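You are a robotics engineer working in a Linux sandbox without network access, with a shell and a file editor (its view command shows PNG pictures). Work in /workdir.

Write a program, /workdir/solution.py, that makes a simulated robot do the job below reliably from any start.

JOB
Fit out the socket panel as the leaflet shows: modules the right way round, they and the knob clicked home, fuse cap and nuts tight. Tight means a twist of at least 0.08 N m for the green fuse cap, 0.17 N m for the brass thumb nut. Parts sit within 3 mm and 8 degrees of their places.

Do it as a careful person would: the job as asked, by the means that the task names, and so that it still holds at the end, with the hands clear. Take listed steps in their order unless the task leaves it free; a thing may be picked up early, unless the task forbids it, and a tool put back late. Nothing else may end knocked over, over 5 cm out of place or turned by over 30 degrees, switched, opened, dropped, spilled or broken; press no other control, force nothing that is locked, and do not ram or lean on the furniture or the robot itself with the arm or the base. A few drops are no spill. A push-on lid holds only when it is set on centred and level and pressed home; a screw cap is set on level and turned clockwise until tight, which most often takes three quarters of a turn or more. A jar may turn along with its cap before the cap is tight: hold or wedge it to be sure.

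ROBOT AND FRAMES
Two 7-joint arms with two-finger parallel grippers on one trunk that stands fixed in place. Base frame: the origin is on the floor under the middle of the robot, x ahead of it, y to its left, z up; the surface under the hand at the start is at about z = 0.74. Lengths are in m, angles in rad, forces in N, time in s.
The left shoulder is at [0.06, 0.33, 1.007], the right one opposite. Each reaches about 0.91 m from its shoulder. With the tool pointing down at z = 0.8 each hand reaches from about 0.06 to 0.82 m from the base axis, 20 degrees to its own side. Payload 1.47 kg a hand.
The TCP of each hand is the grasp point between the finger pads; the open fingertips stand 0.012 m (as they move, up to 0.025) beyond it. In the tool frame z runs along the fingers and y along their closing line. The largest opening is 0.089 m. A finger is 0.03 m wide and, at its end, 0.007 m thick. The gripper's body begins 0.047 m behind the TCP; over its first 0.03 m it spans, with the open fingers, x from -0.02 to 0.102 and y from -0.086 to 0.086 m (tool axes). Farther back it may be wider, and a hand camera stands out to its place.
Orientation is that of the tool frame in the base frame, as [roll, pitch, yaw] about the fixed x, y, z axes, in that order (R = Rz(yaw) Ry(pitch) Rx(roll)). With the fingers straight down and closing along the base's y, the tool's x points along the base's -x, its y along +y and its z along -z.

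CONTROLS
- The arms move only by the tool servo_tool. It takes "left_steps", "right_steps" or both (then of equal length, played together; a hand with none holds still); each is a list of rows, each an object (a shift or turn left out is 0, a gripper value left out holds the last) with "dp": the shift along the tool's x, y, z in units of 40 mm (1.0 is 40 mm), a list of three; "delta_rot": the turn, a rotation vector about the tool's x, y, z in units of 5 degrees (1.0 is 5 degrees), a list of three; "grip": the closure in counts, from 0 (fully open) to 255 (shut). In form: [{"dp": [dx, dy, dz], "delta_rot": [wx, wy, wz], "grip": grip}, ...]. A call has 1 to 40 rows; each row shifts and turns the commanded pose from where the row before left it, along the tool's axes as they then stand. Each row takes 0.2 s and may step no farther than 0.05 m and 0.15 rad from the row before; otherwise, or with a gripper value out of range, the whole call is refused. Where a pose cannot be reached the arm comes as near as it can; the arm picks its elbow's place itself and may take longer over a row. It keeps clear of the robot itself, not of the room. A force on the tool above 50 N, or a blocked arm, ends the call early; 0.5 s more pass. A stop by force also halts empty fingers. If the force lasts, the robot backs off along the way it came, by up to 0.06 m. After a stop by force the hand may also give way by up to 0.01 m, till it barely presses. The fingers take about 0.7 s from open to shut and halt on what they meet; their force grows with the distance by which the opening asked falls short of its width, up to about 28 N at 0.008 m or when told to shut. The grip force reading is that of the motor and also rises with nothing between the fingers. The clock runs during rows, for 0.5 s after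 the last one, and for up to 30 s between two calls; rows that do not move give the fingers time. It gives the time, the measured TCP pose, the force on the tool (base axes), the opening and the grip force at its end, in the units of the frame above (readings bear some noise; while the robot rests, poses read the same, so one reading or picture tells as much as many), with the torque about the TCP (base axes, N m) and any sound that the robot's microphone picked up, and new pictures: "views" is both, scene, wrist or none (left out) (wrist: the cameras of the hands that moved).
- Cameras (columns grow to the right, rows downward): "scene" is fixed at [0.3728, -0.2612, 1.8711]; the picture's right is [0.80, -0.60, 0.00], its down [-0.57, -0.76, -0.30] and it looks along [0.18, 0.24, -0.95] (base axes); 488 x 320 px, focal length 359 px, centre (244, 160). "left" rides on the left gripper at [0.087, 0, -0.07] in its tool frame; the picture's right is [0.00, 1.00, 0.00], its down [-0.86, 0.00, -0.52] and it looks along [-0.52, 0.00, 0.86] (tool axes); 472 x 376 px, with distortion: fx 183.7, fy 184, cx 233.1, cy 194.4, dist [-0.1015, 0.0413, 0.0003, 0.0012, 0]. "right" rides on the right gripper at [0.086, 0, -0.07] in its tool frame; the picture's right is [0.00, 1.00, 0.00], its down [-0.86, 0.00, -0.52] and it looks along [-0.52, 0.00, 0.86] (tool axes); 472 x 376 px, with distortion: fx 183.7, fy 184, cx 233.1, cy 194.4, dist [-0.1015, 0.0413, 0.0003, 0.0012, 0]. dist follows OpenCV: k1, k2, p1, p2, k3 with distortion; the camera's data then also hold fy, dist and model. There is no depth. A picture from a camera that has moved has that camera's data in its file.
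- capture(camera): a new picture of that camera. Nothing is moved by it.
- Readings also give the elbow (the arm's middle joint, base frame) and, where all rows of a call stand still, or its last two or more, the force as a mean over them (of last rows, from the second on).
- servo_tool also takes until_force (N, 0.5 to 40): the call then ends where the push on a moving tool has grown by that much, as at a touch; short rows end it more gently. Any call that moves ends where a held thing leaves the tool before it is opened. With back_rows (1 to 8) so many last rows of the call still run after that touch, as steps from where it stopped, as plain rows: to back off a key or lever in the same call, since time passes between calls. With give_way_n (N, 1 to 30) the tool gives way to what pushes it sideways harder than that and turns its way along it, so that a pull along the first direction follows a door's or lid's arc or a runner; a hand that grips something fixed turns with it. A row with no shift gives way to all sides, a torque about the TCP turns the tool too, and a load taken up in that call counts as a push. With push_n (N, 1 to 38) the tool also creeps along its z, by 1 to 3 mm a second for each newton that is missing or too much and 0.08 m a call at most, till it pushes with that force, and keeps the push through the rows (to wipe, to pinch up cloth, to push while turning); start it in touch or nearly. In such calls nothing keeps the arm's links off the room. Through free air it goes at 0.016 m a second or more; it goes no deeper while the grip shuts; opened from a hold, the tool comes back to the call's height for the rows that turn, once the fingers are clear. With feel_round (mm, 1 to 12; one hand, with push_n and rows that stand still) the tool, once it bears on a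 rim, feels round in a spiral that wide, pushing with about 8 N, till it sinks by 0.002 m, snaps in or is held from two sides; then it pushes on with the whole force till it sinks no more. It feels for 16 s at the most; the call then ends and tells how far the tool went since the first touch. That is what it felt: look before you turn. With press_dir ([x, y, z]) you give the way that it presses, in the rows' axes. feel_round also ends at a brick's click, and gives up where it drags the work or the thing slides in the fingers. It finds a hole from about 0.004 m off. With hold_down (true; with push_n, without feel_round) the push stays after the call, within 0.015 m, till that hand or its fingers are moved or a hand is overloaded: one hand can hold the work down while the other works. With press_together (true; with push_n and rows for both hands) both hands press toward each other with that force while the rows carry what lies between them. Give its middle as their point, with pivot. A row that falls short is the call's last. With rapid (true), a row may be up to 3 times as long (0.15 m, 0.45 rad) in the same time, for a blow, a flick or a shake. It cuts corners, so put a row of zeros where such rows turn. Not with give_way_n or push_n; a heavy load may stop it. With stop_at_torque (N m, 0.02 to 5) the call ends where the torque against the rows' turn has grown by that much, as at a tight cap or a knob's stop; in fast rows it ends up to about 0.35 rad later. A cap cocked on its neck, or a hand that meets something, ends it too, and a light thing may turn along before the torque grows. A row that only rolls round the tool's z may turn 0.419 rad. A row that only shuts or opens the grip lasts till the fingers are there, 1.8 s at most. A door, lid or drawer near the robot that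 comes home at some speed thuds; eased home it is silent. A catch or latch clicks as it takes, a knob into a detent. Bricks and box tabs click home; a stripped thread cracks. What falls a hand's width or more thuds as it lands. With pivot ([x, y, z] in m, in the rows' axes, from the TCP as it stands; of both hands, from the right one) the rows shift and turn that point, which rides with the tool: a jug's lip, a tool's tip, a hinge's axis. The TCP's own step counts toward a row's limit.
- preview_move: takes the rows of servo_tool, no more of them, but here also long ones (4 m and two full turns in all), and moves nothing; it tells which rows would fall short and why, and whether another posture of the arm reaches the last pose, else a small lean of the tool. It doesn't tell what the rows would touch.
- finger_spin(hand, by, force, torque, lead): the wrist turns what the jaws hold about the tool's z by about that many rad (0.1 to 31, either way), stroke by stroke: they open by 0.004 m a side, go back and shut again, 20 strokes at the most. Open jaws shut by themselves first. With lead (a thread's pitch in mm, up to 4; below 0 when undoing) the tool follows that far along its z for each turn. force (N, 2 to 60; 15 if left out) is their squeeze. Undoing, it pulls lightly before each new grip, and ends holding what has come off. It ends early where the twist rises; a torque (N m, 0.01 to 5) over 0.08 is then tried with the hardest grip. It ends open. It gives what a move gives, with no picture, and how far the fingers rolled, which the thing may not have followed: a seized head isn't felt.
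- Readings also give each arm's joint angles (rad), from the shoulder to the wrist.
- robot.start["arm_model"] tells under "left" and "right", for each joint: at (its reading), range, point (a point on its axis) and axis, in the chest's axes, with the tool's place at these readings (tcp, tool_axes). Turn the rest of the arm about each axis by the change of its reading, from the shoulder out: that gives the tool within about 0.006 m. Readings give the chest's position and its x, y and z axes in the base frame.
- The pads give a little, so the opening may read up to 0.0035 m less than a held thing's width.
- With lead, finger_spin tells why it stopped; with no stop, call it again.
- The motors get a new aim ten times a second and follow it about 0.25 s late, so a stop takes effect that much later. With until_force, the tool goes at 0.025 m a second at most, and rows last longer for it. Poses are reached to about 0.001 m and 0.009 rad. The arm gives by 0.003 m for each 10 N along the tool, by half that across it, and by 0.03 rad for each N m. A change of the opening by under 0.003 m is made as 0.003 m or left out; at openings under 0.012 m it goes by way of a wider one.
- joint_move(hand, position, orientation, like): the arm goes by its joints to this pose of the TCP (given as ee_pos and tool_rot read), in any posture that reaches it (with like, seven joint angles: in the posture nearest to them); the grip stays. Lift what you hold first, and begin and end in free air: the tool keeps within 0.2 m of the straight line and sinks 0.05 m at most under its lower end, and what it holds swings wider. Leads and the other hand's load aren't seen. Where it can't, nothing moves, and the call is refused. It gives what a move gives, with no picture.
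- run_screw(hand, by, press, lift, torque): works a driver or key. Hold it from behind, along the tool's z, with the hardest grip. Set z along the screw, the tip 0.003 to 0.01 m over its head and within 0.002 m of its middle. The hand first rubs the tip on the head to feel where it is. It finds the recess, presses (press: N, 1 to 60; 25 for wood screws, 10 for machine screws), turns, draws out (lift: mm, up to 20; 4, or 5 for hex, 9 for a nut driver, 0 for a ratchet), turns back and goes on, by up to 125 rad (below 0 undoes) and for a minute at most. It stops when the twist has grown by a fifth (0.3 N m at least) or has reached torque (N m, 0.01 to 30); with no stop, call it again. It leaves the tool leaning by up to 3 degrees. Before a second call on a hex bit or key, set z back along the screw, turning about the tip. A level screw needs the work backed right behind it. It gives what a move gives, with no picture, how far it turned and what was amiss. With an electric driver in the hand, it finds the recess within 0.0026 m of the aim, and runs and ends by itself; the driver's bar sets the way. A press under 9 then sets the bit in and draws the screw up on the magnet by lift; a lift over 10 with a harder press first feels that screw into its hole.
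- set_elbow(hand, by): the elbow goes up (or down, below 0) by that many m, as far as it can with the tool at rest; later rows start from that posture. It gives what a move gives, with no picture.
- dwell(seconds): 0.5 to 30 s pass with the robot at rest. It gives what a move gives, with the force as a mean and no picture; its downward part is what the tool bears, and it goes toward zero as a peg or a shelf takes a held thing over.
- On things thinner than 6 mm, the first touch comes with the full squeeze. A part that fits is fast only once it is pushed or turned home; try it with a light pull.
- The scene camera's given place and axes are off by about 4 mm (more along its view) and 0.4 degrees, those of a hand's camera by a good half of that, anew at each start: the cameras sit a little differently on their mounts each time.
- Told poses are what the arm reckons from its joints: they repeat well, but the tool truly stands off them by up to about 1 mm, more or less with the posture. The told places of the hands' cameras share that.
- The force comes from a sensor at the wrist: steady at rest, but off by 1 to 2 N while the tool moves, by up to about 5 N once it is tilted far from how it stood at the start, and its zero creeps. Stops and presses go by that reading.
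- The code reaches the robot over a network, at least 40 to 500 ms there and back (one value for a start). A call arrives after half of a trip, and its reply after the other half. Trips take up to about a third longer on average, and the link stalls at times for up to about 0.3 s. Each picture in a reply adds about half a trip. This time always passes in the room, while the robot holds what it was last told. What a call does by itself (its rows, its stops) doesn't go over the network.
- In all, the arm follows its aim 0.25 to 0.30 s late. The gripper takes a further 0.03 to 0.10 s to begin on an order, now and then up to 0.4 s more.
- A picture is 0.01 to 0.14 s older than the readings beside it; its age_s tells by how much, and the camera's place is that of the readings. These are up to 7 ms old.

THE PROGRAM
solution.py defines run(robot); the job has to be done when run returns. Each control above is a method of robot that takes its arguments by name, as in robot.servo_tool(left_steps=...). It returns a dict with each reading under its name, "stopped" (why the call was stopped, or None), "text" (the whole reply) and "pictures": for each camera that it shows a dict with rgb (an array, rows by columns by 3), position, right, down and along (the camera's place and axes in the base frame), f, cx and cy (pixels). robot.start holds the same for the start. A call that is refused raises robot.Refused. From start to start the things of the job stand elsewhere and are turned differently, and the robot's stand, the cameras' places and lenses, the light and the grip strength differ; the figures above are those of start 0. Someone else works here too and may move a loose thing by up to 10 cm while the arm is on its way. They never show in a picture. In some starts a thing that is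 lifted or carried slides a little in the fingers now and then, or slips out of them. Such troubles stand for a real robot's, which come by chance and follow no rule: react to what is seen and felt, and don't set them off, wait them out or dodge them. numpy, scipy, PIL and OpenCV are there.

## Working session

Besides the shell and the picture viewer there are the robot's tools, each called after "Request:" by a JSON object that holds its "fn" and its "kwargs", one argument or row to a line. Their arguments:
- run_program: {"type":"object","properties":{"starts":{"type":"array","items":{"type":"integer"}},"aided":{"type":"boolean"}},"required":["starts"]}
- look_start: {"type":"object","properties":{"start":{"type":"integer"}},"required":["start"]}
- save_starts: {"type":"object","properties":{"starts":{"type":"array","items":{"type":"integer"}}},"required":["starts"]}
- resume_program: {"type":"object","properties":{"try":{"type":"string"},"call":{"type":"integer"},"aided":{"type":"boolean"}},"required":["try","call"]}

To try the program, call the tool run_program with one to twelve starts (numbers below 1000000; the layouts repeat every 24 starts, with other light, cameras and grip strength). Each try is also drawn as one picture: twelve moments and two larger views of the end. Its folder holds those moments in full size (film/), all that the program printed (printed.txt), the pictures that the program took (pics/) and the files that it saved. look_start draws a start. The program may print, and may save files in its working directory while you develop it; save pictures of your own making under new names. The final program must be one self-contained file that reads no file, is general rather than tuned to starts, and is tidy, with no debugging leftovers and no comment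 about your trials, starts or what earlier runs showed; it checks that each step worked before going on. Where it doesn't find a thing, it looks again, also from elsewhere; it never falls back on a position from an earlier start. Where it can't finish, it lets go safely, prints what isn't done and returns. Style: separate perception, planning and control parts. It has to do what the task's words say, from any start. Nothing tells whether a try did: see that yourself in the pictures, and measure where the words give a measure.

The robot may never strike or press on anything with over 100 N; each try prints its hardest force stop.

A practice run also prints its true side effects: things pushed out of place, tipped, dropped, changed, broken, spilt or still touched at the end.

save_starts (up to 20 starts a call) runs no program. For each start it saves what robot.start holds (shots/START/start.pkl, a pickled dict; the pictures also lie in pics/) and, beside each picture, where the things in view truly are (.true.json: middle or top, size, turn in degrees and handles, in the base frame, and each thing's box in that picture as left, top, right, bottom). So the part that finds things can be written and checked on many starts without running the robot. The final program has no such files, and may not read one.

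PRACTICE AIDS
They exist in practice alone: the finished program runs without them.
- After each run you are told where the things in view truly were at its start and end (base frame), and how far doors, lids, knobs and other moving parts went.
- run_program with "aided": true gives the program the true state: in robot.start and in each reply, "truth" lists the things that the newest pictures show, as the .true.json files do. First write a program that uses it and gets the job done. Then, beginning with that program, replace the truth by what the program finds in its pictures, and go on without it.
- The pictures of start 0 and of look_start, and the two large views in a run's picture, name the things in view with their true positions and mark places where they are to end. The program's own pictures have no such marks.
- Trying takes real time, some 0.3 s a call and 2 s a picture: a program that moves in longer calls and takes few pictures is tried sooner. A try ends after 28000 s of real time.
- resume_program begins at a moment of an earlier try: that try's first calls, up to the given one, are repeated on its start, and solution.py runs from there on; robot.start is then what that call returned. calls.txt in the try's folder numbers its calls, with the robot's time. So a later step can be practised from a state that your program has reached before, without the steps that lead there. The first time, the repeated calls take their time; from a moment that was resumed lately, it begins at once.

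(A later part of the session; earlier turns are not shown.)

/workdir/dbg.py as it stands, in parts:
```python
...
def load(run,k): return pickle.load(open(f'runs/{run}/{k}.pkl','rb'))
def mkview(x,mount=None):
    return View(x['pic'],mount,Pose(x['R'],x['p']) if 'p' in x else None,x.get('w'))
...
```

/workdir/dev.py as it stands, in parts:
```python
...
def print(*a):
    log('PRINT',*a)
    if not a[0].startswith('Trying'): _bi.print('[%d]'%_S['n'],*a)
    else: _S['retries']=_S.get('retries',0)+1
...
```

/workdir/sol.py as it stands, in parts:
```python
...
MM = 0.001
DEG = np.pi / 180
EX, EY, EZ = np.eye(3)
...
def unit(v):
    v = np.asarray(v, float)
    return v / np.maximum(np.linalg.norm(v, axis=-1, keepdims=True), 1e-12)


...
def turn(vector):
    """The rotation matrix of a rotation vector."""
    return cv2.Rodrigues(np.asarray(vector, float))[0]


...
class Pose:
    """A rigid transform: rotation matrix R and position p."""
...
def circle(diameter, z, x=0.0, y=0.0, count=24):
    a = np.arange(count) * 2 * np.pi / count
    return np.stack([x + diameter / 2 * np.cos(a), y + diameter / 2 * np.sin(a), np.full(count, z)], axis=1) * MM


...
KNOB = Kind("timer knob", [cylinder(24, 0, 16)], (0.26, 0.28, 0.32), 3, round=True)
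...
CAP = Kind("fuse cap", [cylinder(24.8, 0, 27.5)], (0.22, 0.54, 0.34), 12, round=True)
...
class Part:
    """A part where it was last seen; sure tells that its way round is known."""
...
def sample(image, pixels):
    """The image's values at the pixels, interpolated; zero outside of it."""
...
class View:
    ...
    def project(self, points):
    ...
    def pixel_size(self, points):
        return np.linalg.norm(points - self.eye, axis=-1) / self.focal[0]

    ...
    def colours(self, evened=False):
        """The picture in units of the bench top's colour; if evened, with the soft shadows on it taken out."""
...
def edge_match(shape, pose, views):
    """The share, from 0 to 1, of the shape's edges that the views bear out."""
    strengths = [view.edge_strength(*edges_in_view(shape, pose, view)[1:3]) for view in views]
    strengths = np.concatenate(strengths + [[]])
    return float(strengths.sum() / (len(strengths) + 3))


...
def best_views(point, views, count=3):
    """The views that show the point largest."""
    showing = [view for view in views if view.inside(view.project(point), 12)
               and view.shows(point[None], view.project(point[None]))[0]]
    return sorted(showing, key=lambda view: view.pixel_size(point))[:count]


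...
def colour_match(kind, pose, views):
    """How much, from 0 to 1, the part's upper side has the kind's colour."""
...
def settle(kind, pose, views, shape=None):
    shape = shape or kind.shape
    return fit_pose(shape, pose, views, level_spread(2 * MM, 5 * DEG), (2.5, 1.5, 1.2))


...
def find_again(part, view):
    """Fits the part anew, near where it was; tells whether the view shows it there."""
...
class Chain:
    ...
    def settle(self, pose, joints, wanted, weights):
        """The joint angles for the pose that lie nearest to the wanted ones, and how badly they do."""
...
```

```bash
cd /workdir; cat dev.py res.py exp_flip.py t6.py t3.py dbg.py build.sh lg.sh
```

```text
# ---------------- development hooks ----------------
DEV=dict(go_on=True)
import time as _time, pickle as _pickle, traceback as _tb, builtins as _bi
np.set_printoptions(precision=1,suppress=True,linewidth=200)
_L=open('log.txt','w');_S=dict(n=0,clock=0,truth=[],views=0,t0=_time.time(),elbow=9,job=None)
def log(*a): _bi.print('[%d %.0fs]'%(_S['n'],_S['clock']),*a,file=_L,flush=True)
def print(*a):
    log('PRINT',*a)
    if not a[0].startswith('Trying'): _bi.print('[%d]'%_S['n'],*a)
    else: _S['retries']=_S.get('retries',0)+1
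def fp(q): return '(%.1f %.1f %.1f tw%.0f ln%.0f)'%(*(q.p*1000),yaw_of(q)/DEG,np.arcsin(np.clip(q.R[2,0],-1,1))/DEG)
def dp(a,b): return 'd%s r%s'%((a.p-b.p)*1000,(turn_vector(a.R@b.R.T)/DEG).round(2).tolist())
class _Robot:
    def __init__(s,r): s._r=r;s.start=r.start;s.Refused=r.Refused
    def __getattr__(s,name):
        def call(**k):
            try: o=getattr(s._r,name)(**k)
            except s.Refused as e:
                log('REFUSED',name,e,np.degrees(k.get('like',[])).round());raise
            if name=='joint_move' and np.abs(np.array(o[k['hand']+'_joint angles'])-k['like']).max()>.15: log('POSTURE-DIFF',np.degrees(k['like']).round())
            _S['n']+=1;_S['clock']=o.get('clock',_S['clock'])
            if o.get('truth'): _S['truth']=o['truth']
            if 'right_elbow' in o and o['right_elbow'][0]>.12: _S['elbow']=min(_S['elbow'],o['right_elbow'][1])
            side=k.get('hand') or k.get('camera') or ('left' if 'left_steps' in k else 'right')
            ex=[l for l in o['text'].split('\n') if l and not l.startswith(('left_','right_','chest','clock','left joints','right joints','hardest','stops so far'))];ex=[l.split('; the commanded')[0].replace('the force on the tool changed by as much as was asked','TOUCH').replace('it sank and bears again, or is held from two sides','SANK').replace('tool went since the first touch','went') for l in ex]
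            if name!='capture':
                log('   ',name[:5],side[0],len(k.get(side+'_steps',[])),{a:b for a,b in k.items() if 'steps' not in a and a not in('hand','like','orientation','position')} or '','p',np.array(o[side+'_ee_pos'])*1000,'F',np.array(o[side+'_ft_force']),*(['Tz',o[side+'_ft_torque'][2],'G',o[side+'_grip_force']] if 'stop_at_torque' in k else []),'w%.1f'%(o[side+'_gripper_width']*1000),'q',np.round(np.degrees(o[side+'_joint angles'])).astype(int),ex or '')
            return o
        return call
def _wrap(owner,name,after=None,before=None):
    f=owner[name] if isinstance(owner,dict) else getattr(owner,name)
    def g(*a,**k):
        c=before(*a,**k) if before else None
        r=f(*a,**k)
        if after: after(r,c,*a,**k)
        return r
    if isinstance(owner,dict): owner[name]=g
    else: setattr(owner,name,g)
def _true(c):
    T=[t for t in _S['truth'] if np.linalg.norm(np.array(t['centre'])-c)<.02]
    if not T: return ''
    t=min(T,key=lambda t:np.linalg.norm(np.array(t['centre'])-c));return 'TRUE-err %s yaw %s tilt %s foot %s'%((c-t['centre'])*1000,t['yaw'],t['tilt'],t['foot_top_z'][0])
def _save(r,c,arm):
    r.id=_S['views'];_S['views']+=1;job=_S['job'];log('  view',r.id,arm.side)
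    _pickle.dump(dict(pic=dict(rgb=r.image.astype(np.uint8),position=r.told.p,right=r.told.R[:,0],down=r.told.R[:,1],along=r.told.R[:,2],f=r.focal[0],fy=r.focal[1],cx=r.middle[0]+.5,cy=r.middle[1]+.5,dist=r.dist),p=r.tool.p,R=r.tool.R,w=arm.opening,mount=arm.mount,cam=arm.side,truth=_S['truth'],
        panel=job.bench and (job.bench.panel.R,job.bench.panel.p),loose=job.bench and [(p.kind.name,p.pose.R,p.pose.p) for p in job.bench.loose],done=len(job.done)),open('v%03d.pkl'%r.id,'wb'))
_wrap(Arm,'look',_save)
_wrap(Job,'__init__',lambda r,c,s,robot:_S.update(job=s))
_wrap(Job,'fill',before=lambda s,seat:log('=====',seat,'real %.0f'%(_time.time()-_S['t0'])))
_wrap(Job,'survey',lambda r,c,s:log('SURVEY',s.bench.panel.p*1000,[(a.mount[:3]*1000,a.mount[3:]/DEG) for a in s.arms.values()],len(s.bench.loose),[(p.kind.name,'%.2f'%p.match+('' if p.sure else 'u')+('' if p.upright else 'L'),int(p.centre[0]*100),int(p.centre[1]*100)) for p in s.bench.loose]))
_wrap(Job,'search',lambda r,c,s,kind,near:log('SEARCHED',kind.name,[('%.2f'%p.match,p.centre*1000) for p in s.bench.of_kind(kind)]))
G=globals()
_wrap(G,'plan_move',lambda m,c,part,*a:m and log('PLAN',m.grasp.side,fp(part.pose*m.grasp.hold),'w%.0f/%.0f'%(m.grasp.width*1000,m.grasp.opening*1000),'askew' if m.grasp.askew else '','->',fp(m.end*m.grasp.hold),'SEATS' if m.seats else 'relay','%.2f'%m.cost))
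_wrap(G,'find_again',lambda r,c,part,view:log('AGAIN',r,'%.2f/%.2f'%(edge_match(part.kind.body,part.pose,[view]),colour_match(part.kind,part.pose,[view])),dp(part.pose,c),_true(part.pose(part.kind.shape.centre))),lambda part,view:part.pose)
_wrap(G,'orient',lambda r,c,part:_S['job'].bench and part in _S['job'].bench.loose and log('ORIENT',part.sure,part.pose.R[:,2],part.pose.R[:,0]))
_wrap(G,'find_held',lambda r,c,kind,e,view:log('HELD %.2f'%edge_match(kind.shape,r,[view]),'tool d',view.tool.R.T@(r(kind.body.centre)-e(kind.body.centre))*1000,'r',view.tool.R.T@turn_vector(r.R@e.R.T)/DEG,_true(r(kind.shape.centre))))
_wrap(Bench,'locate_panel',lambda r,c,s,view,near,*a:log('PANEL',(r(near)-s.panel(near))*1000,'%.2f'%(turn_vector(r.R@s.panel.R.T)[2]/DEG)))
_wrap(Arm,'trim',lambda r,c,s,goal,*a,**k:log('TRIM',c,'->',dp(s.pose,goal)),lambda s,goal,*a,**k:dp(s.pose,goal))
_wrap(Job,'stroke',lambda r,c,s,part,grasp,seat,turned,*a:log('STROKE %.2f +%.2f'%(turned,r[0]),r[1]))
_wrap(Job,'offer',lambda r,c,s,part,grasp,*a:log('OFFERED',dp(s.arms[grasp.side].pose,r)))
import io as _io,zlib as _z,base64 as _b64
_NAMED={k:v for k,v in G.items() if isinstance(v,(Kind,Shape))};_NAMED.update({'seat%d'%i:s for i,s in enumerate(LEAFLET)});_NAMED['standbody']=FUSE_STAND.body
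_IDS={id(v):k for k,v in _NAMED.items()}
class _P(_pickle.Pickler):
    def persistent_id(s,o):
        if id(o) in _IDS: return _IDS[id(o)]
        if isinstance(o,_Robot): return 'robot'
        if isinstance(o,View): return 'view'
        if isinstance(o,type) and G.get(o.__name__) is o: return 'class:'+o.__name__
class _U(_pickle.Unpickler):
    def persistent_load(s,k): return s.robot if k=='robot' else None if k=='view' else G[k[6:]] if k.startswith('class:') else _NAMED[k]
def _keep(job):
    f=_io.BytesIO();_P(f,2).dump(job);open('state%02d_%d.bin'%(len(job.done),_S['n']),'wb').write(_z.compress(f.getvalue()))
_fill=Job.fill
def _fill2(s,seat):
    if seat in s.done: return
    try: _keep(s)
    except Exception as e: log('keep failed',repr(e))
    try: _fill(s,seat)
    except GivenUp as e:
        if not DEV.get('go_on'): raise
        print('SKIP',e);_S['skips']=_S.get('skips',0)+1
        if _S['skips']>1: raise
        try: s.recover([])
        except Exception as e: print('recover failed',e)
Job.fill=_fill2
_run=run
def _resume(blob,n):
    def init(s,robot):
        u=_U(_io.BytesIO(_z.decompress(_b64.b64decode(blob))));u.robot=robot;s.__dict__.update(u.load().__dict__);_S.update(job=s,n=n)
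        for p in s.bench.loose: p.views=[]
        s.random=np.random.default_rng(0)
    Job.__init__=init;Job.survey=lambda s:None
def run(robot):
    try: _run(_Robot(robot))
    except Exception: print(_tb.format_exc()[-900:])
    _bi.print('done',len(_S['job'].done),'calls',_S['n'],'views',_S['views'],'clock',_S['clock'],'real %.0f'%(_time.time()-_S['t0']),'elbow y',_S['elbow'],'retries',_S.get('retries'))
# res.py RUN k : builds a dev solution that resumes before seat k
import sys,glob,base64,os
os.system('./build.sh dev')
f=sorted(glob.glob('runs/%s/state%02d_*.bin'%(sys.argv[1],int(sys.argv[2]))))[0];n=int(f.split('_')[-1][:-4])
open('solution.py','a').write('\n_resume(%r,%d)\n'%(base64.b64encode(open(f,'rb').read()).decode(),n)+''.join(a+'\n' for a in sys.argv[3:]))
print('resume try',sys.argv[1],'call',n,os.path.getsize('solution.py'))
def _looks(job,c,tag,part=None):
    for d in ((0,0,1),(.9,0,1),(-.9,0,1),(0,.9,1),(0,-.9,1)):
        job.look_at(c,np.array(d,float),.16,part);log('LOOK',tag,_true(c))
def _flipped(job,seat):
    part=job.next_part(seat);part.pose=resting(part.kind,turn(np.pi*EX)@part.pose.R,part.centre,TABLE_Z);part.sure=True
    for _ in range(4):
        job.advance(seat,[])
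        if part.pose.R[2,2]>-.5: _looks(job,part.centre,part.kind.name+(' DOWN' if part.upright else ' SIDE'),part)
        if part.upright: break
    try: return job.advance(seat,[])
    except Mishap as m: log('FLIPPED FIT FAILED',m);job.recover([])
    for p in job.bench.of_kind(seat.kind):
        if p.centre[0]<.47 and abs(p.centre[1])<.2: p.pose=resting(p.kind,turn(np.pi*EX)@p.pose.R,p.centre,TABLE_Z);p.sure=True
_fill3=Job.fill
def _fill4(job,seat):
    if seat in job.done: return
    try:
        if seat in (LEAFLET[11],LEAFLET[13],LEAFLET[16]):
            log('===== FLIP',seat)
            if _flipped(job,seat):
                log('FLIPPED FIT WORKED');job.bench.fitted.append((seat.kind,seat.pose));job.wanted[seat.kind]-=1;job.done.append(seat);return
        if seat.kind is FUSE:
            log('===== DROP',seat)
            part=job.next_part(seat);room=Room(job.bench,job.bench.of_kind(FUSE_STAND)[0]);m=plan_move(part,seat,room);job.pick(part,m.grasp,room);arm=job.arms[m.grasp.side]
            job.travel(arm,Pose(arm.aim.R,(.43,.13,.83)),room);arm.set_opening(.03);job.held=None;arm.rise()
            job.bench.loose.remove(part)
            for d in ((-0.2, 0.3, 1), (0.2, -0.3, 1)): job.look_at(np.array([.43,.13,.74]),np.array(d),.26)
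            t=[t for t in _S['truth'] if 'cartridge' in t['name']];log(t);t=t[0]
            part=Part(FUSE,resting(FUSE,turn(t['yaw']*DEG*EZ)@turn(np.pi/2*EY),np.array(t['centre']),TABLE_Z),sure=True);job.bench.loose.append(part)
            _looks(job,part.centre,'fuse',part)
            fa=G['find_again']
            def fa2(part,view):
                if part.kind is not FUSE: return fa(part,view)
                t=[t for t in _S['truth'] if 'cartridge' in t['name']][0];log('FUSE',t,part.centre,heading(part.pose.R[:,2])/DEG)
                yaw=t['yaw']*DEG
                if abs(wrap(yaw-heading(part.pose.R[:,2])))>np.pi/2: yaw+=np.pi
                part.pose=part.pose.turned(turn(wrap(yaw-heading(part.pose.R[:,2]))*EZ),part.centre).shifted((t['centre']-part.centre)*(1,1,0));return True
            G['find_again']=fa2
    except Exception: log(_tb.format_exc());job.recover([])
    _fill3(job,seat)
    if seat is LEAFLET[17]: raise GivenUp('end of experiment')
Job.fill=_fill4
from dbg import *
import sys
ims=[]
for a in sys.argv[2:]:
    k,name=a.split(':');x=load(sys.argv[1],'v%03d'%int(k));v=mkview(x,x['mount'])
    T=[t for t in x['truth'] if name in t['name']];t=min(T,key=lambda t:angle_between(t['centre']-v.eye,v.pose.R[:,2]));r=26
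    ims.append(label(cv2.resize(draw(v,[],s=120/r,box=around(v,np.array(t['centre']),r),gain=200/np.percentile(v.image,85)),(240,240)),'%s t%d'%(k,t['tilt'])))
tile(ims,5)
from dbg import *
import sys
KINDS={k.name:k for k in list(PARTS)+[FUSE]}
# t3.py run:view:x,y,z(mm)[:r] ... crops around a point with believed parts drawn
ims=[]
for a in sys.argv[1:]:
    run,k,p,*r=a.split(':');x=load(run,'v%03d'%int(k));v=mkview(x,x['mount']);p=np.array(list(map(float,p.split(','))))*MM;r=int(r[0]) if r else 50
    items=[(KINDS[n].shape,Pose(R,q)) for n,R,q in x['loose'] if np.linalg.norm(q-p)<.04] if r%2==0 else []
    ims.append(label(cv2.resize(draw(v,items,s=200/r,box=around(v,p,r),gain=170/np.percentile(v.image,85)),(400,400)),run[4:]+' '+k))
    print(a,[(t['name'][:14],t['centre'],t['yaw'],t['tilt']) for t in x['truth'] if np.linalg.norm(t['centre']-p)<.03])
tile(ims,min(3,len(ims)))
from sol import *
import pickle
def load(run,k): return pickle.load(open(f'runs/{run}/{k}.pkl','rb'))
def mkview(x,mount=None):
    return View(x['pic'],mount,Pose(x['R'],x['p']) if 'p' in x else None,x.get('w'))
def draw(view,items,s=3,box=None,gain=1.4,flip=False):
    im=cv2.convertScaleAbs(cv2.resize(view.image[...,::-1],None,fx=s,fy=s,interpolation=cv2.INTER_CUBIC),alpha=gain)
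    for it in items:
        if len(it)==2: px=edges_in_view(it[0],it[1],view)[1]
        else: px=view.project(it[1](it[0].points))
        for u,v in (px+.5)*s: cv2.circle(im,(int(u),int(v)),1 if s>2.5 else 0,(0,0,255),-1)
    if box is not None:
        im=cv2.copyMakeBorder(im,600,600,600,600,0);b=(np.array(box)*s).astype(int)+600;w=int((box[2]-box[0])*s+.01);h=int((box[3]-box[1])*s+.01);im=im[b[1]:b[1]+h,b[0]:b[0]+w]
    return np.ascontiguousarray(im[::-1,::-1] if flip else im)
def around(view,p,r): 
    u,v=np.round(view.project(p)).astype(int);return (u-r,v-r,u+r,v+r)
def tile(ims,cols,out='v/a.png'):
    ims=list(ims)
    while len(ims)%cols: ims.append(ims[0]*0)
    cv2.imwrite(out,np.vstack([np.hstack(ims[j:j+cols]) for j in range(0,len(ims),cols)]))
def label(im,t): cv2.putText(im,t,(3,14),0,.5,(0,0,0),3);cv2.putText(im,t,(3,14),0,.5,(0,255,255),1);return im

def startviews(i):
    s=pickle.load(open(f'shots/{i}/start.pkl','rb'));V=[View(s['pictures']['scene'])]
    for k in ('left','right'): V.append(View(s['pictures'][k],None,Pose(Rotation.from_euler('xyz',s[k+'_tool_rot']).as_matrix(),s[k+'_ee_pos']),s[k+'_gripper_width']))
    return V
np.set_printoptions(precision=4,suppress=True,linewidth=200)
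#!/bin/sh
cd /workdir; cat src/*.py > sol.py; cp sol.py solution.py
[ "$1" = dev ] && cat dev.py >> solution.py
exit 0
#!/bin/bash
# lg.sh run [from to] : condensed log
awk -v a=${2:-0} -v b=${3:-99999} '{n=substr($1,2)+0} n>=a && n<=b' runs/$1/log.txt | sed "s/stopped in row \([0-9]*\) ([a-z]* hand)/row\1/; s/.press_dir.: \[[^]]*\], //; s/  */ /g; s/\[ /[/g; s/TRUE-err/T/; s/.hardest press[^']*., //; s/.stops so far[^']*.,* *//; s/servo //; s/^\[\([0-9]*\) [0-9]*s\]/\1/; s/'//g; s/until_force/uf/; s/give_way_n/gw/" | if [ -z "$Q" ]; then sed "s/ q \[[^]]*\]//"; else cat; fi | if [ -z "$ALL" ]; then grep -v "TRIM\|^[0-9]* [lr] [0-9]* p .*w[0-9.]* *$\|^[0-9]* joint . 0 p .*w[0-9.]* *$"; else cat; fi
```

```bash
cd /workdir; ./build.sh; grep -n "LOOK\|view \|=====" runs/021_start5/log.txt | head -150 | cut -c1-150; cat tag2.py
```

```text
1:[298 0s] ===== FLIP the timer knob at 86 mm in the wide row
8:[302 529s]   view 0 right
19:[310 541s]   view 1 right
30:[318 556s]   view 2 left
31:[318 556s] LOOK timer knob SIDE TRUE-err [-0.3 -1.   0. ] yaw -165.0 tilt 90 foot 0.738
35:[321 560s]   view 3 left
36:[321 560s] LOOK timer knob SIDE TRUE-err [-0.3 -1.   0. ] yaw -165.0 tilt 90 foot 0.738
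42:[325 567s]   view 4 right
43:[325 567s] LOOK timer knob SIDE TRUE-err [-0.3 -1.   0. ] yaw -165.0 tilt 90 foot 0.738
46:[327 569s]   view 5 right
47:[327 569s] LOOK timer knob SIDE TRUE-err [-0.3 -1.   0. ] yaw -165.0 tilt 90 foot 0.738
52:[330 574s]   view 6 left
53:[330 574s] LOOK timer knob SIDE TRUE-err [-0.3 -1.   0. ] yaw -165.0 tilt 90 foot 0.738
60:[335 582s]   view 7 left
73:[344 597s]   view 8 left
84:[353 608s]   view 9 left
85:[353 608s] LOOK timer knob DOWN TRUE-err [ 0.  -1.4  0. ] yaw -8.0 tilt 180 foot 0.74
90:[356 614s]   view 10 right
91:[356 614s] LOOK timer knob DOWN TRUE-err [ 0.  -1.4  0. ] yaw -8.0 tilt 180 foot 0.74
96:[359 620s]   view 11 left
97:[359 620s] LOOK timer knob DOWN TRUE-err [ 0.  -1.4  0. ] yaw -8.0 tilt 180 foot 0.74
100:[361 625s]   view 12 left
101:[361 625s] LOOK timer knob DOWN TRUE-err [ 0.  -1.4  0. ] yaw -8.0 tilt 180 foot 0.74
106:[364 631s]   view 13 right
107:[364 631s] LOOK timer knob DOWN TRUE-err [ 0.  -1.4  0. ] yaw -8.0 tilt 180 foot 0.74
114:[368 638s]   view 14 left
130:[378 652s]   view 15 right
132:[378 652s] ===== the timer knob at 86 mm in the wide row real 491
137:[381 657s]   view 16 right
148:[389 666s]   view 17 right
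160:[397 678s]   view 18 left
173:[406 692s]   view 19 left
186:[415 706s]   view 20 left
197:[423 716s]   view 21 left
208:[429 728s] ===== DROP the fuse at 142 mm in the wide row
213:[432 730s]   view 22 left
229:[443 746s]   view 23 right
235:[447 752s]   view 24 left
239:[449 754s]   view 25 left
240:[449 754s] LOOK fuse TRUE-err [0. 0. 0.] yaw 136.0 tilt 90 foot 0.739
244:[452 757s]   view 26 left
245:[452 757s] LOOK fuse TRUE-err [0. 0. 0.] yaw 136.0 tilt 90 foot 0.739
250:[456 764s]   view 27 left
251:[456 764s] LOOK fuse TRUE-err [0. 0. 0.] yaw 136.0 tilt 90 foot 0.739
254:[458 769s]   view 28 left
255:[458 769s] LOOK fuse TRUE-err [0. 0. 0.] yaw 136.0 tilt 90 foot 0.739
258:[460 773s]   view 29 left
259:[460 773s] LOOK fuse TRUE-err [0. 0. 0.] yaw 136.0 tilt 90 foot 0.739
260:[460 773s] ===== the fuse at 142 mm in the wide row real 592
266:[464 780s]   view 30 left
279:[472 795s]   view 31 left
292:[480 807s]   view 32 left
306:[489 823s]   view 33 left
320:[498 836s]   view 34 left
334:[507 849s]   view 35 left
347:[515 861s]   view 36 left
361:[524 876s]   view 37 left
372:[530 886s]   view 38 left
385:[537 900s]   view 39 left
399:[545 914s]   view 40 right
412:[552 927s]   view 41 left
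425:[560 939s]   view 42 left
438:[568 955s]   view 43 left
453:[577 970s]   view 44 right
460:[581 975s]   view 45 right
469:[585 985s]   view 46 left
479:[590 992s] ===== FLIP the fuse cap at 142 mm in the wide row
485:[594 1003s]   view 47 left
496:[602 1016s]   view 48 left
508:[611 1030s]   view 49 left
521:[620 1043s]   view 50 left
531:[628 1052s]   view 51 left
532:[628 1052s] LOOK fuse cap SIDE TRUE-err [ 6.8 -3.  -0.6] yaw -15.0 tilt 90 foot 0.735
537:[631 1058s]   view 52 left
538:[631 1058s] LOOK fuse cap SIDE TRUE-err [ 6.8 -3.  -0.6] yaw -15.0 tilt 90 foot 0.735
543:[634 1063s]   view 53 right
544:[634 1063s] LOOK fuse cap SIDE TRUE-err [ 6.8 -3.  -0.6] yaw -15.0 tilt 90 foot 0.735
549:[637 1069s]   view 54 left
550:[637 1069s] LOOK fuse cap SIDE TRUE-err [ 6.8 -3.  -0.6] yaw -15.0 tilt 90 foot 0.735
553:[639 1073s]   view 55 left
554:[639 1073s] LOOK fuse cap SIDE TRUE-err [ 6.8 -3.  -0.6] yaw -15.0 tilt 90 foot 0.735
559:[642 1076s]   view 56 left
570:[650 1087s]   view 57 left
580:[658 1097s]   view 58 left
581:[658 1097s] LOOK fuse cap DOWN TRUE-err [-0.4 -2.7 -0.2] yaw 16.0 tilt 180 foot 0.74
585:[661 1102s]   view 59 left
586:[661 1102s] LOOK fuse cap DOWN TRUE-err [-0.4 -2.7 -0.2] yaw 16.0 tilt 180 foot 0.74
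591:[664 1108s]   view 60 right
592:[664 1108s] LOOK fuse cap DOWN TRUE-err [-0.4 -2.7 -0.2] yaw 16.0 tilt 180 foot 0.74
595:[666 1110s]   view 61 right
596:[666 1110s] LOOK fuse cap DOWN TRUE-err [-0.4 -2.7 -0.2] yaw 16.0 tilt 180 foot 0.74
601:[669 1115s]   view 62 left
602:[669 1115s] LOOK fuse cap DOWN TRUE-err [-0.4 -2.7 -0.2] yaw 16.0 tilt 180 foot 0.74
607:[672 1118s]   view 63 left
617:[679 1126s]   view 64 left
629:[686 1152s]   view 65 left
641:[693 1177s]   view 66 left
656:[702 1205s]   view 67 left
666:[709 1216s]   view 68 right
668:[709 1216s] ===== the fuse cap at 142 mm in the wide row real 998
674:[712 1223s]   view 69 left
687:[721 1237s]   view 70 left
698:[729 1249s]   view 71 left
709:[737 1261s]   view 72 left
722:[746 1275s]   view 73 left
732:[753 1283s]   view 74 left
762:[771 1336s] ===== the narrow plate at 0 mm in the narrow row real 1103
767:[774 1342s]   view 75 left
778:[782 1351s]   view 76 left
791:[790 1362s] ===== the wide plate at 0 mm in the wide row real 1123
796:[793 1366s]   view 77 left
807:[801 1374s]   view 78 left
817:[808 1385s]   view 79 left
828:[816 1394s]   view 80 left
841:[824 1407s] ===== FLIP the thumb nut at -190 mm in the narrow row
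848:[828 1416s]   view 81 right
859:[836 1428s]   view 82 right
870:[845 1440s]   view 83 right
871:[845 1440s] LOOK thumb nut SIDE 
877:[849 1446s]   view 84 left
878:[849 1446s] LOOK thumb nut SIDE 
881:[851 1451s]   view 85 left
882:[851 1451s] LOOK thumb nut SIDE 
887:[854 1456s]   view 86 right
888:[854 1456s] LOOK thumb nut SIDE 
893:[857 1461s]   view 87 left
894:[857 1461s] LOOK thumb nut SIDE 
901:[862 1468s]   view 88 left
921:[863 1469s] ===== the thumb nut at -190 mm in the narrow row real 1210
926:[867 1478s]   view 89 left
935:[872 1487s]   view 90 left
948:[881 1503s]   view 91 left
960:[889 1516s]   view 92 right
971:[897 1525s]   view 93 right
1020:[928 1617s] ===== the thumb nut at -190 mm in the wide row real 1331
1025:[931 1621s]   view 94 right
1036:[939 1630s]   view 95 right
from dbg import *
import sys,re,glob,collections,time
from tagain import KINDS,NM
def bench_of(x):
    b=Bench.__new__(Bench);b.panel=Pose(*x['panel']);b.fitted=[(s.kind,s.pose) for s in LEAFLET[:x['done']]];b.fixtures=[]
    b.loose=[Part(KINDS[n],Pose(R,p),sure=True) for n,R,p in x['loose']];return b
def cases(run):
    L=open(f'runs/{run}/log.txt').read().split('\n');last=None;n=0
    for i,l in enumerate(L[:-3]):
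        m=re.search(r' view (\d+)',l)
        if m and 'AGAIN' in L[i+1]:
            n+=('False' in L[i+1])
            if n>4 and 'False' in L[i+1]: continue
            yield int(m.group(1)),'ORIENT' in L[i+2],L[i+1]
def target(b,v):
    return min(b.loose,key=lambda p:min(np.linalg.norm(p.centre[:2]-v.tool.p[:2])*(1 if v.tool.p[2]<.85 else 9),.1*angle_between(p.centre-v.eye,v.pose.R[:,2])+.01))
if __name__=='__main__':
  out=[];rng=np.random.default_rng(0)
  for run in sys.argv[1:]:
    for k,insp,line in cases(run):
        x=load(run,'v%03d'%k);v=mkview(x,x['mount']);b=bench_of(x);part=target(b,v);kind=part.kind;part.sure=not insp
        if kind in PLATES: continue
        T=[t for t in x['truth'] if NM[kind.name] in t['name'] and np.linalg.norm(np.array(t['centre'][:2])-part.centre[:2])<.02]
        p0=part.pose
        def stats(part):
            w=b.view_of(part,v);shape=kind.shape if part.sure else kind.body
            import sol;keep=sol.edge_match;got=[]
            old=sol.colour_match
            def cm(kind,pose,views): got.append(pose);return old(kind,pose,views)
            find_again(part,w)
            pose=sol.LAST[0]
            return edge_match(kind.body,pose,[w]),edge_match(shape,pose,[w]),colour_match(kind,pose,[w]),len(edges_in_view(kind.body,pose,w)[0])/max(len(edges_in_view(kind.body,pose,v)[0]),1),pose
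        *s,pose=stats(part);err=np.linalg.norm((pose(kind.shape.centre)-T[0]['centre'])[:2])*1000 if T else -1
        out.append((run,k,kind.name,'pos' if 'True' in line or T else 'gone',*s,err))
        for _ in range(30):
            a=rng.uniform(0,6.3);q=p0.shifted(np.array([np.cos(a),np.sin(a),0])*rng.uniform(.055,.07));c=q(kind.body.centre);l=b.panel.inverse()(c)
            if all(np.linalg.norm(c-o.centre)>.05 for o in b.loose if o is not part) and (abs(l[0])>.095 or abs(l[1])>.24) and v.shows(c[None],v.project(c[None]))[0]:
                part.pose=q;*s,_=stats(part);out.append((run,k,kind.name,'neg',*s,-1));break
  pickle.dump(out,open('tag2.pkl','wb'))
```

```bash
cd /workdir; cat > t7.py <<'E'
from dbg import *
import sys,glob
def true_pose(kind,t):
    tilt,yaw=t['tilt']*DEG,t['yaw']*DEG
    R=turn(yaw*EZ)@turn(tilt*EY)
    return Pose(R,np.array(t['centre'])-R@kind.body.centre)
def profile(kind,pose,v):
    out=[]
    for z,n in ((0,-1),(kind.size[2]/MM,1)):
        mid=pose(np.array([0,0,z*MM]));facing=n*unit(v.eye-mid)@pose.R[:,2]
        if facing>.25:
            c=v.colours()
            vals=[np.median(sample(c,v.project(pose(circle(d,z)))).mean(axis=1)) for d in (1,4,8,12,16,19,22)]
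            out.append('%s f%.2f px%.2f %s'%('FOOT' if n<0 else 'top ',facing,v.pixel_size(mid)*1000,np.round(vals,2)))
    return out
if __name__=='__main__':
  for run,ks,kind,name in [('021_start5',[0,2,3,4,5,6,7,9,10,11,12,13,14,20],KNOB,'knob'),('021_start5',[47,49,51,52,53,54,55,56,58,59,60,61,62,63,71,73],CAP,'cap')]+[(r,range(12),k,n) for k,n in ((KNOB,'knob'),(CAP,'cap')) for r in ('017_start6','017_start9','017_start12')]:
    for k in ks:
        x=load(run,'v%03d'%k);v=mkview(x,x['mount'] if run[:3]=='021' else load(run,'v013')['mount'] if load(run,'v013')['cam']==x['cam'] else next(y['mount'] for y in (load(run,'v%03d'%j) for j in range(12,40)) if y['cam']==x['cam']))
        T=[t for t in x['truth'] if name in t['name']]
        if not T or not best_views(np.array(T[0]['centre']),[v]): continue
        pose=settle(kind,true_pose(kind,T[0]),[v]);print(run,k,name,T[0]['tilt'],profile(kind,pose,v),'%.2f %.2f'%(edge_match(kind.body,pose,[v]),colour_match(kind,pose,[v])))
E
python t7.py
```

```text
021_start5 0 knob 0 ['top  f0.64 px0.85 [0.3  0.3  0.3  0.3  0.3  0.34 0.51]'] 0.55 0.56
021_start5 2 knob 90 [] 0.32 0.77
021_start5 3 knob 90 ['FOOT f0.68 px0.84 [0.16 0.16 0.16 0.16 0.18 0.2  0.34]'] 0.27 0.71
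021_start5 4 knob 90 ['top  f0.56 px0.86 [0.28 0.27 0.28 0.29 0.32 0.34 0.41]'] 0.40 0.72
021_start5 5 knob 90 [] 0.31 0.62
021_start5 6 knob 90 ['top  f0.31 px0.86 [0.28 0.27 0.27 0.27 0.26 0.27 0.28]'] 0.34 0.61
021_start5 7 knob 90 [] 0.24 0.61
021_start5 9 knob 180 ['FOOT f1.00 px0.83 [0.11 0.1  0.26 0.37 0.37 0.37 0.37]'] 0.75 0.73
021_start5 10 knob 180 ['FOOT f0.66 px0.85 [0.02 0.07 0.26 0.34 0.35 0.35 0.44]'] 0.68 0.49
021_start5 11 knob 180 ['FOOT f0.84 px0.83 [0.02 0.05 0.24 0.27 0.27 0.27 0.28]'] 0.62 0.85
021_start5 12 knob 180 ['FOOT f0.67 px0.84 [0.02 0.04 0.23 0.33 0.32 0.32 0.34]'] 0.61 0.65
021_start5 13 knob 180 ['FOOT f0.65 px0.85 [0.02 0.1  0.3  0.4  0.42 0.43 0.49]'] 0.69 0.35
021_start5 14 knob 180 ['FOOT f0.83 px0.84 [0.   0.01 0.22 0.31 0.31 0.3  0.31]'] 0.67 0.69
021_start5 20 knob 0 ['top  f0.82 px0.84 [0.31 0.3  0.31 0.31 0.3  0.31 0.37]'] 0.48 0.68
021_start5 47 cap 0 ['top  f1.00 px0.89 [0.41 0.41 0.42 0.42 0.41 0.4  0.4 ]'] 0.60 0.88
021_start5 49 cap 0 ['top  f0.60 px0.80 [0.3  0.3  0.3  0.3  0.3  0.3  0.48]'] 0.45 0.44
021_start5 51 cap 90 [] 0.46 0.69
021_start5 52 cap 90 ['top  f0.49 px0.85 [0.22 0.23 0.24 0.26 0.27 0.28 0.3 ]'] 0.35 0.63
021_start5 53 cap 90 ['FOOT f0.56 px0.80 [0.38 0.38 0.38 0.39 0.41 0.42 0.45]'] 0.36 0.72
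021_start5 54 cap 90 [] 0.32 0.52
021_start5 55 cap 90 [] 0.29 0.50
021_start5 56 cap 90 [] 0.25 0.44
021_start5 58 cap 180 ['FOOT f1.00 px0.79 [0.17 0.17 0.13 0.19 0.2  0.33 0.5 ]'] 0.71 0.44
021_start5 59 cap 180 ['FOOT f0.83 px0.81 [0.02 0.03 0.04 0.04 0.07 0.27 0.42]'] 0.62 0.30
021_start5 60 cap 180 ['FOOT f0.69 px0.82 [0.07 0.07 0.08 0.09 0.13 0.31 0.43]'] 0.72 0.50
021_start5 61 cap 180 ['FOOT f0.70 px0.82 [0.08 0.08 0.07 0.07 0.11 0.3  0.44]'] 0.73 0.39
021_start5 62 cap 180 ['FOOT f0.82 px0.81 [0.04 0.04 0.06 0.06 0.08 0.31 0.37]'] 0.67 0.35
021_start5 63 cap 180 ['FOOT f0.82 px0.83 [0.03 0.03 0.04 0.04 0.06 0.23 0.39]'] 0.68 0.26
021_start5 71 cap 90 [] 0.15 0.44
021_start5 73 cap 0 ['top  f0.82 px0.83 [0.4  0.4  0.4  0.4  0.4  0.41 0.45]'] 0.48 0.73
017_start6 8 knob 0 ['top  f0.54 px2.17 [0.32 0.32 0.33 0.33 0.33 0.37 0.5 ]'] 0.60 0.82
017_start6 9 knob 0 ['top  f0.96 px1.40 [0.33 0.33 0.32 0.32 0.32 0.31 0.37]'] 0.66 0.91
017_start6 10 knob 0 ['top  f0.90 px1.49 [0.33 0.32 0.32 0.33 0.32 0.32 0.4 ]'] 0.67 0.83
017_start9 8 knob 0 ['top  f0.51 px2.32 [0.34 0.34 0.33 0.33 0.36 0.42 0.55]'] 0.58 0.81
017_start9 9 knob 0 ['top  f0.98 px1.41 [0.27 0.27 0.27 0.27 0.26 0.25 0.29]'] 0.71 0.83
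017_start9 10 knob 0 ['top  f0.88 px1.56 [0.35 0.35 0.35 0.34 0.34 0.34 0.41]'] 0.65 0.82
017_start12 8 knob 0 ['top  f0.55 px2.11 [0.33 0.32 0.33 0.32 0.36 0.5  0.72]'] 0.51 0.78
017_start12 9 knob 0 ['top  f0.90 px1.52 [0.31 0.31 0.32 0.31 0.31 0.31 0.36]'] 0.66 0.79
017_start12 10 knob 0 ['top  f0.96 px1.41 [0.36 0.36 0.36 0.36 0.36 0.34 0.39]'] 0.65 0.77
017_start6 2 cap 0 ['top  f0.52 px2.11 [0.43 0.43 0.43 0.43 0.46 0.53 0.63]'] 0.67 0.64
017_start6 3 cap 0 ['top  f0.89 px1.45 [0.41 0.41 0.41 0.41 0.41 0.41 0.46]'] 0.70 0.81
017_start6 4 cap 0 ['top  f0.95 px1.35 [0.43 0.44 0.43 0.43 0.44 0.44 0.47]'] 0.74 0.79
017_start9 2 cap 0 ['top  f0.49 px2.22 [0.37 0.37 0.38 0.38 0.43 0.52 0.65]'] 0.63 0.78
017_start9 3 cap 0 ['top  f0.85 px1.50 [0.33 0.33 0.33 0.33 0.33 0.33 0.36]'] 0.71 0.84
017_start9 4 cap 0 ['top  f0.92 px1.39 [0.39 0.39 0.39 0.39 0.39 0.39 0.42]'] 0.74 0.91
017_start12 2 cap 0 ['top  f0.54 px1.98 [0.44 0.44 0.44 0.43 0.43 0.43 0.42]'] 0.66 0.77
017_start12 3 cap 0 ['top  f0.88 px1.42 [0.59 0.59 0.59 0.59 0.6  0.59 0.52]'] 0.67 0.39
017_start12 4 cap 0 ['top  f0.82 px1.54 [0.46 0.45 0.46 0.46 0.46 0.45 0.46]'] 0.69 0.79
017_start12 6 cap 0 ['top  f0.33 px3.34 [0.42 0.43 0.43 0.44 0.45 0.46 0.6 ]'] 0.54 0.72
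```

```bash
cd /workdir; cat > t8.py <<'E'
from t7 import *
for run,ks,kind in [('021_start5',[2,3,4,5,6,7,18,16,17],KNOB),('021_start5',[51,52,53,54,55,56,71],CAP)]:
    for k in ks:
        x=load(run,'v%03d'%k);v=mkview(x,x['mount'])
        part=[Part(kind,Pose(R,p),sure=True) for n,R,p in x['loose'] if n==kind.name][0]
        r=find_again(part,v);pose=part.pose
        print(run,k,r,pose.R[:,2].round(2),profile(kind,pose,v),'%.2f %.2f'%(edge_match(kind.body,pose,[v]),colour_match(kind,pose,[v])))
E
python t8.py; python t6.py 021_start5 2:knob 3:knob 4:knob 5:knob 6:knob 51:cap 52:cap 53:cap 54:cap 55:cap
```

```text
021_start5 2 True [-0.26  0.97 -0.  ] [] 0.64 0.78
021_start5 3 True [-0.24  0.97 -0.  ] [] 0.56 0.68
021_start5 4 True [-0.27  0.96  0.  ] ['top  f0.28 px0.87 [0.35 0.32 0.34 0.37 0.39 0.4  0.44]'] 0.58 0.77
021_start5 5 True [-0.25  0.97 -0.  ] ['top  f0.65 px0.85 [0.09 0.13 0.22 0.27 0.28 0.28 0.33]'] 0.61 0.65
021_start5 6 True [-0.35  0.94  0.  ] ['FOOT f0.51 px0.85 [0.2  0.2  0.19 0.19 0.19 0.2  0.28]'] 0.58 0.63
021_start5 7 True [-0.26  0.96  0.  ] ['top  f0.74 px0.84 [0.05 0.05 0.22 0.3  0.3  0.3  0.31]'] 0.60 0.65
021_start5 18 True [0.52 0.86 0.  ] ['top  f0.74 px0.84 [0.24 0.24 0.24 0.24 0.24 0.23 0.24]'] 0.60 0.53
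021_start5 16 True [1.   0.05 0.  ] ['top  f0.52 px0.85 [0.16 0.16 0.16 0.16 0.15 0.17 0.23]'] 0.66 0.58
021_start5 17 False [1.   0.05 0.  ] [] 0.08 0.00
021_start5 51 True [-0.26 -0.96 -0.  ] [] 0.67 0.77
021_start5 52 True [-0.27 -0.96 -0.  ] [] 0.58 0.80
021_start5 53 True [-0.2  -0.98 -0.  ] [] 0.60 0.88
021_start5 54 True [-0.26 -0.96 -0.  ] ['FOOT f0.68 px0.82 [0.35 0.36 0.35 0.36 0.35 0.36 0.37]'] 0.61 0.61
021_start5 55 True [-0.26 -0.97 -0.  ] ['top  f0.67 px0.81 [0.06 0.06 0.07 0.06 0.09 0.19 0.26]'] 0.63 0.56
021_start5 56 True [-0.25 -0.97  0.  ] ['top  f0.70 px0.78 [0.05 0.05 0.05 0.06 0.07 0.18 0.24]'] 0.61 0.52
021_start5 71 True [-0.25 -0.97  0.  ] ['top  f0.71 px0.79 [0.29 0.29 0.28 0.29 0.28 0.29 0.31]'] 0.59 0.51
```

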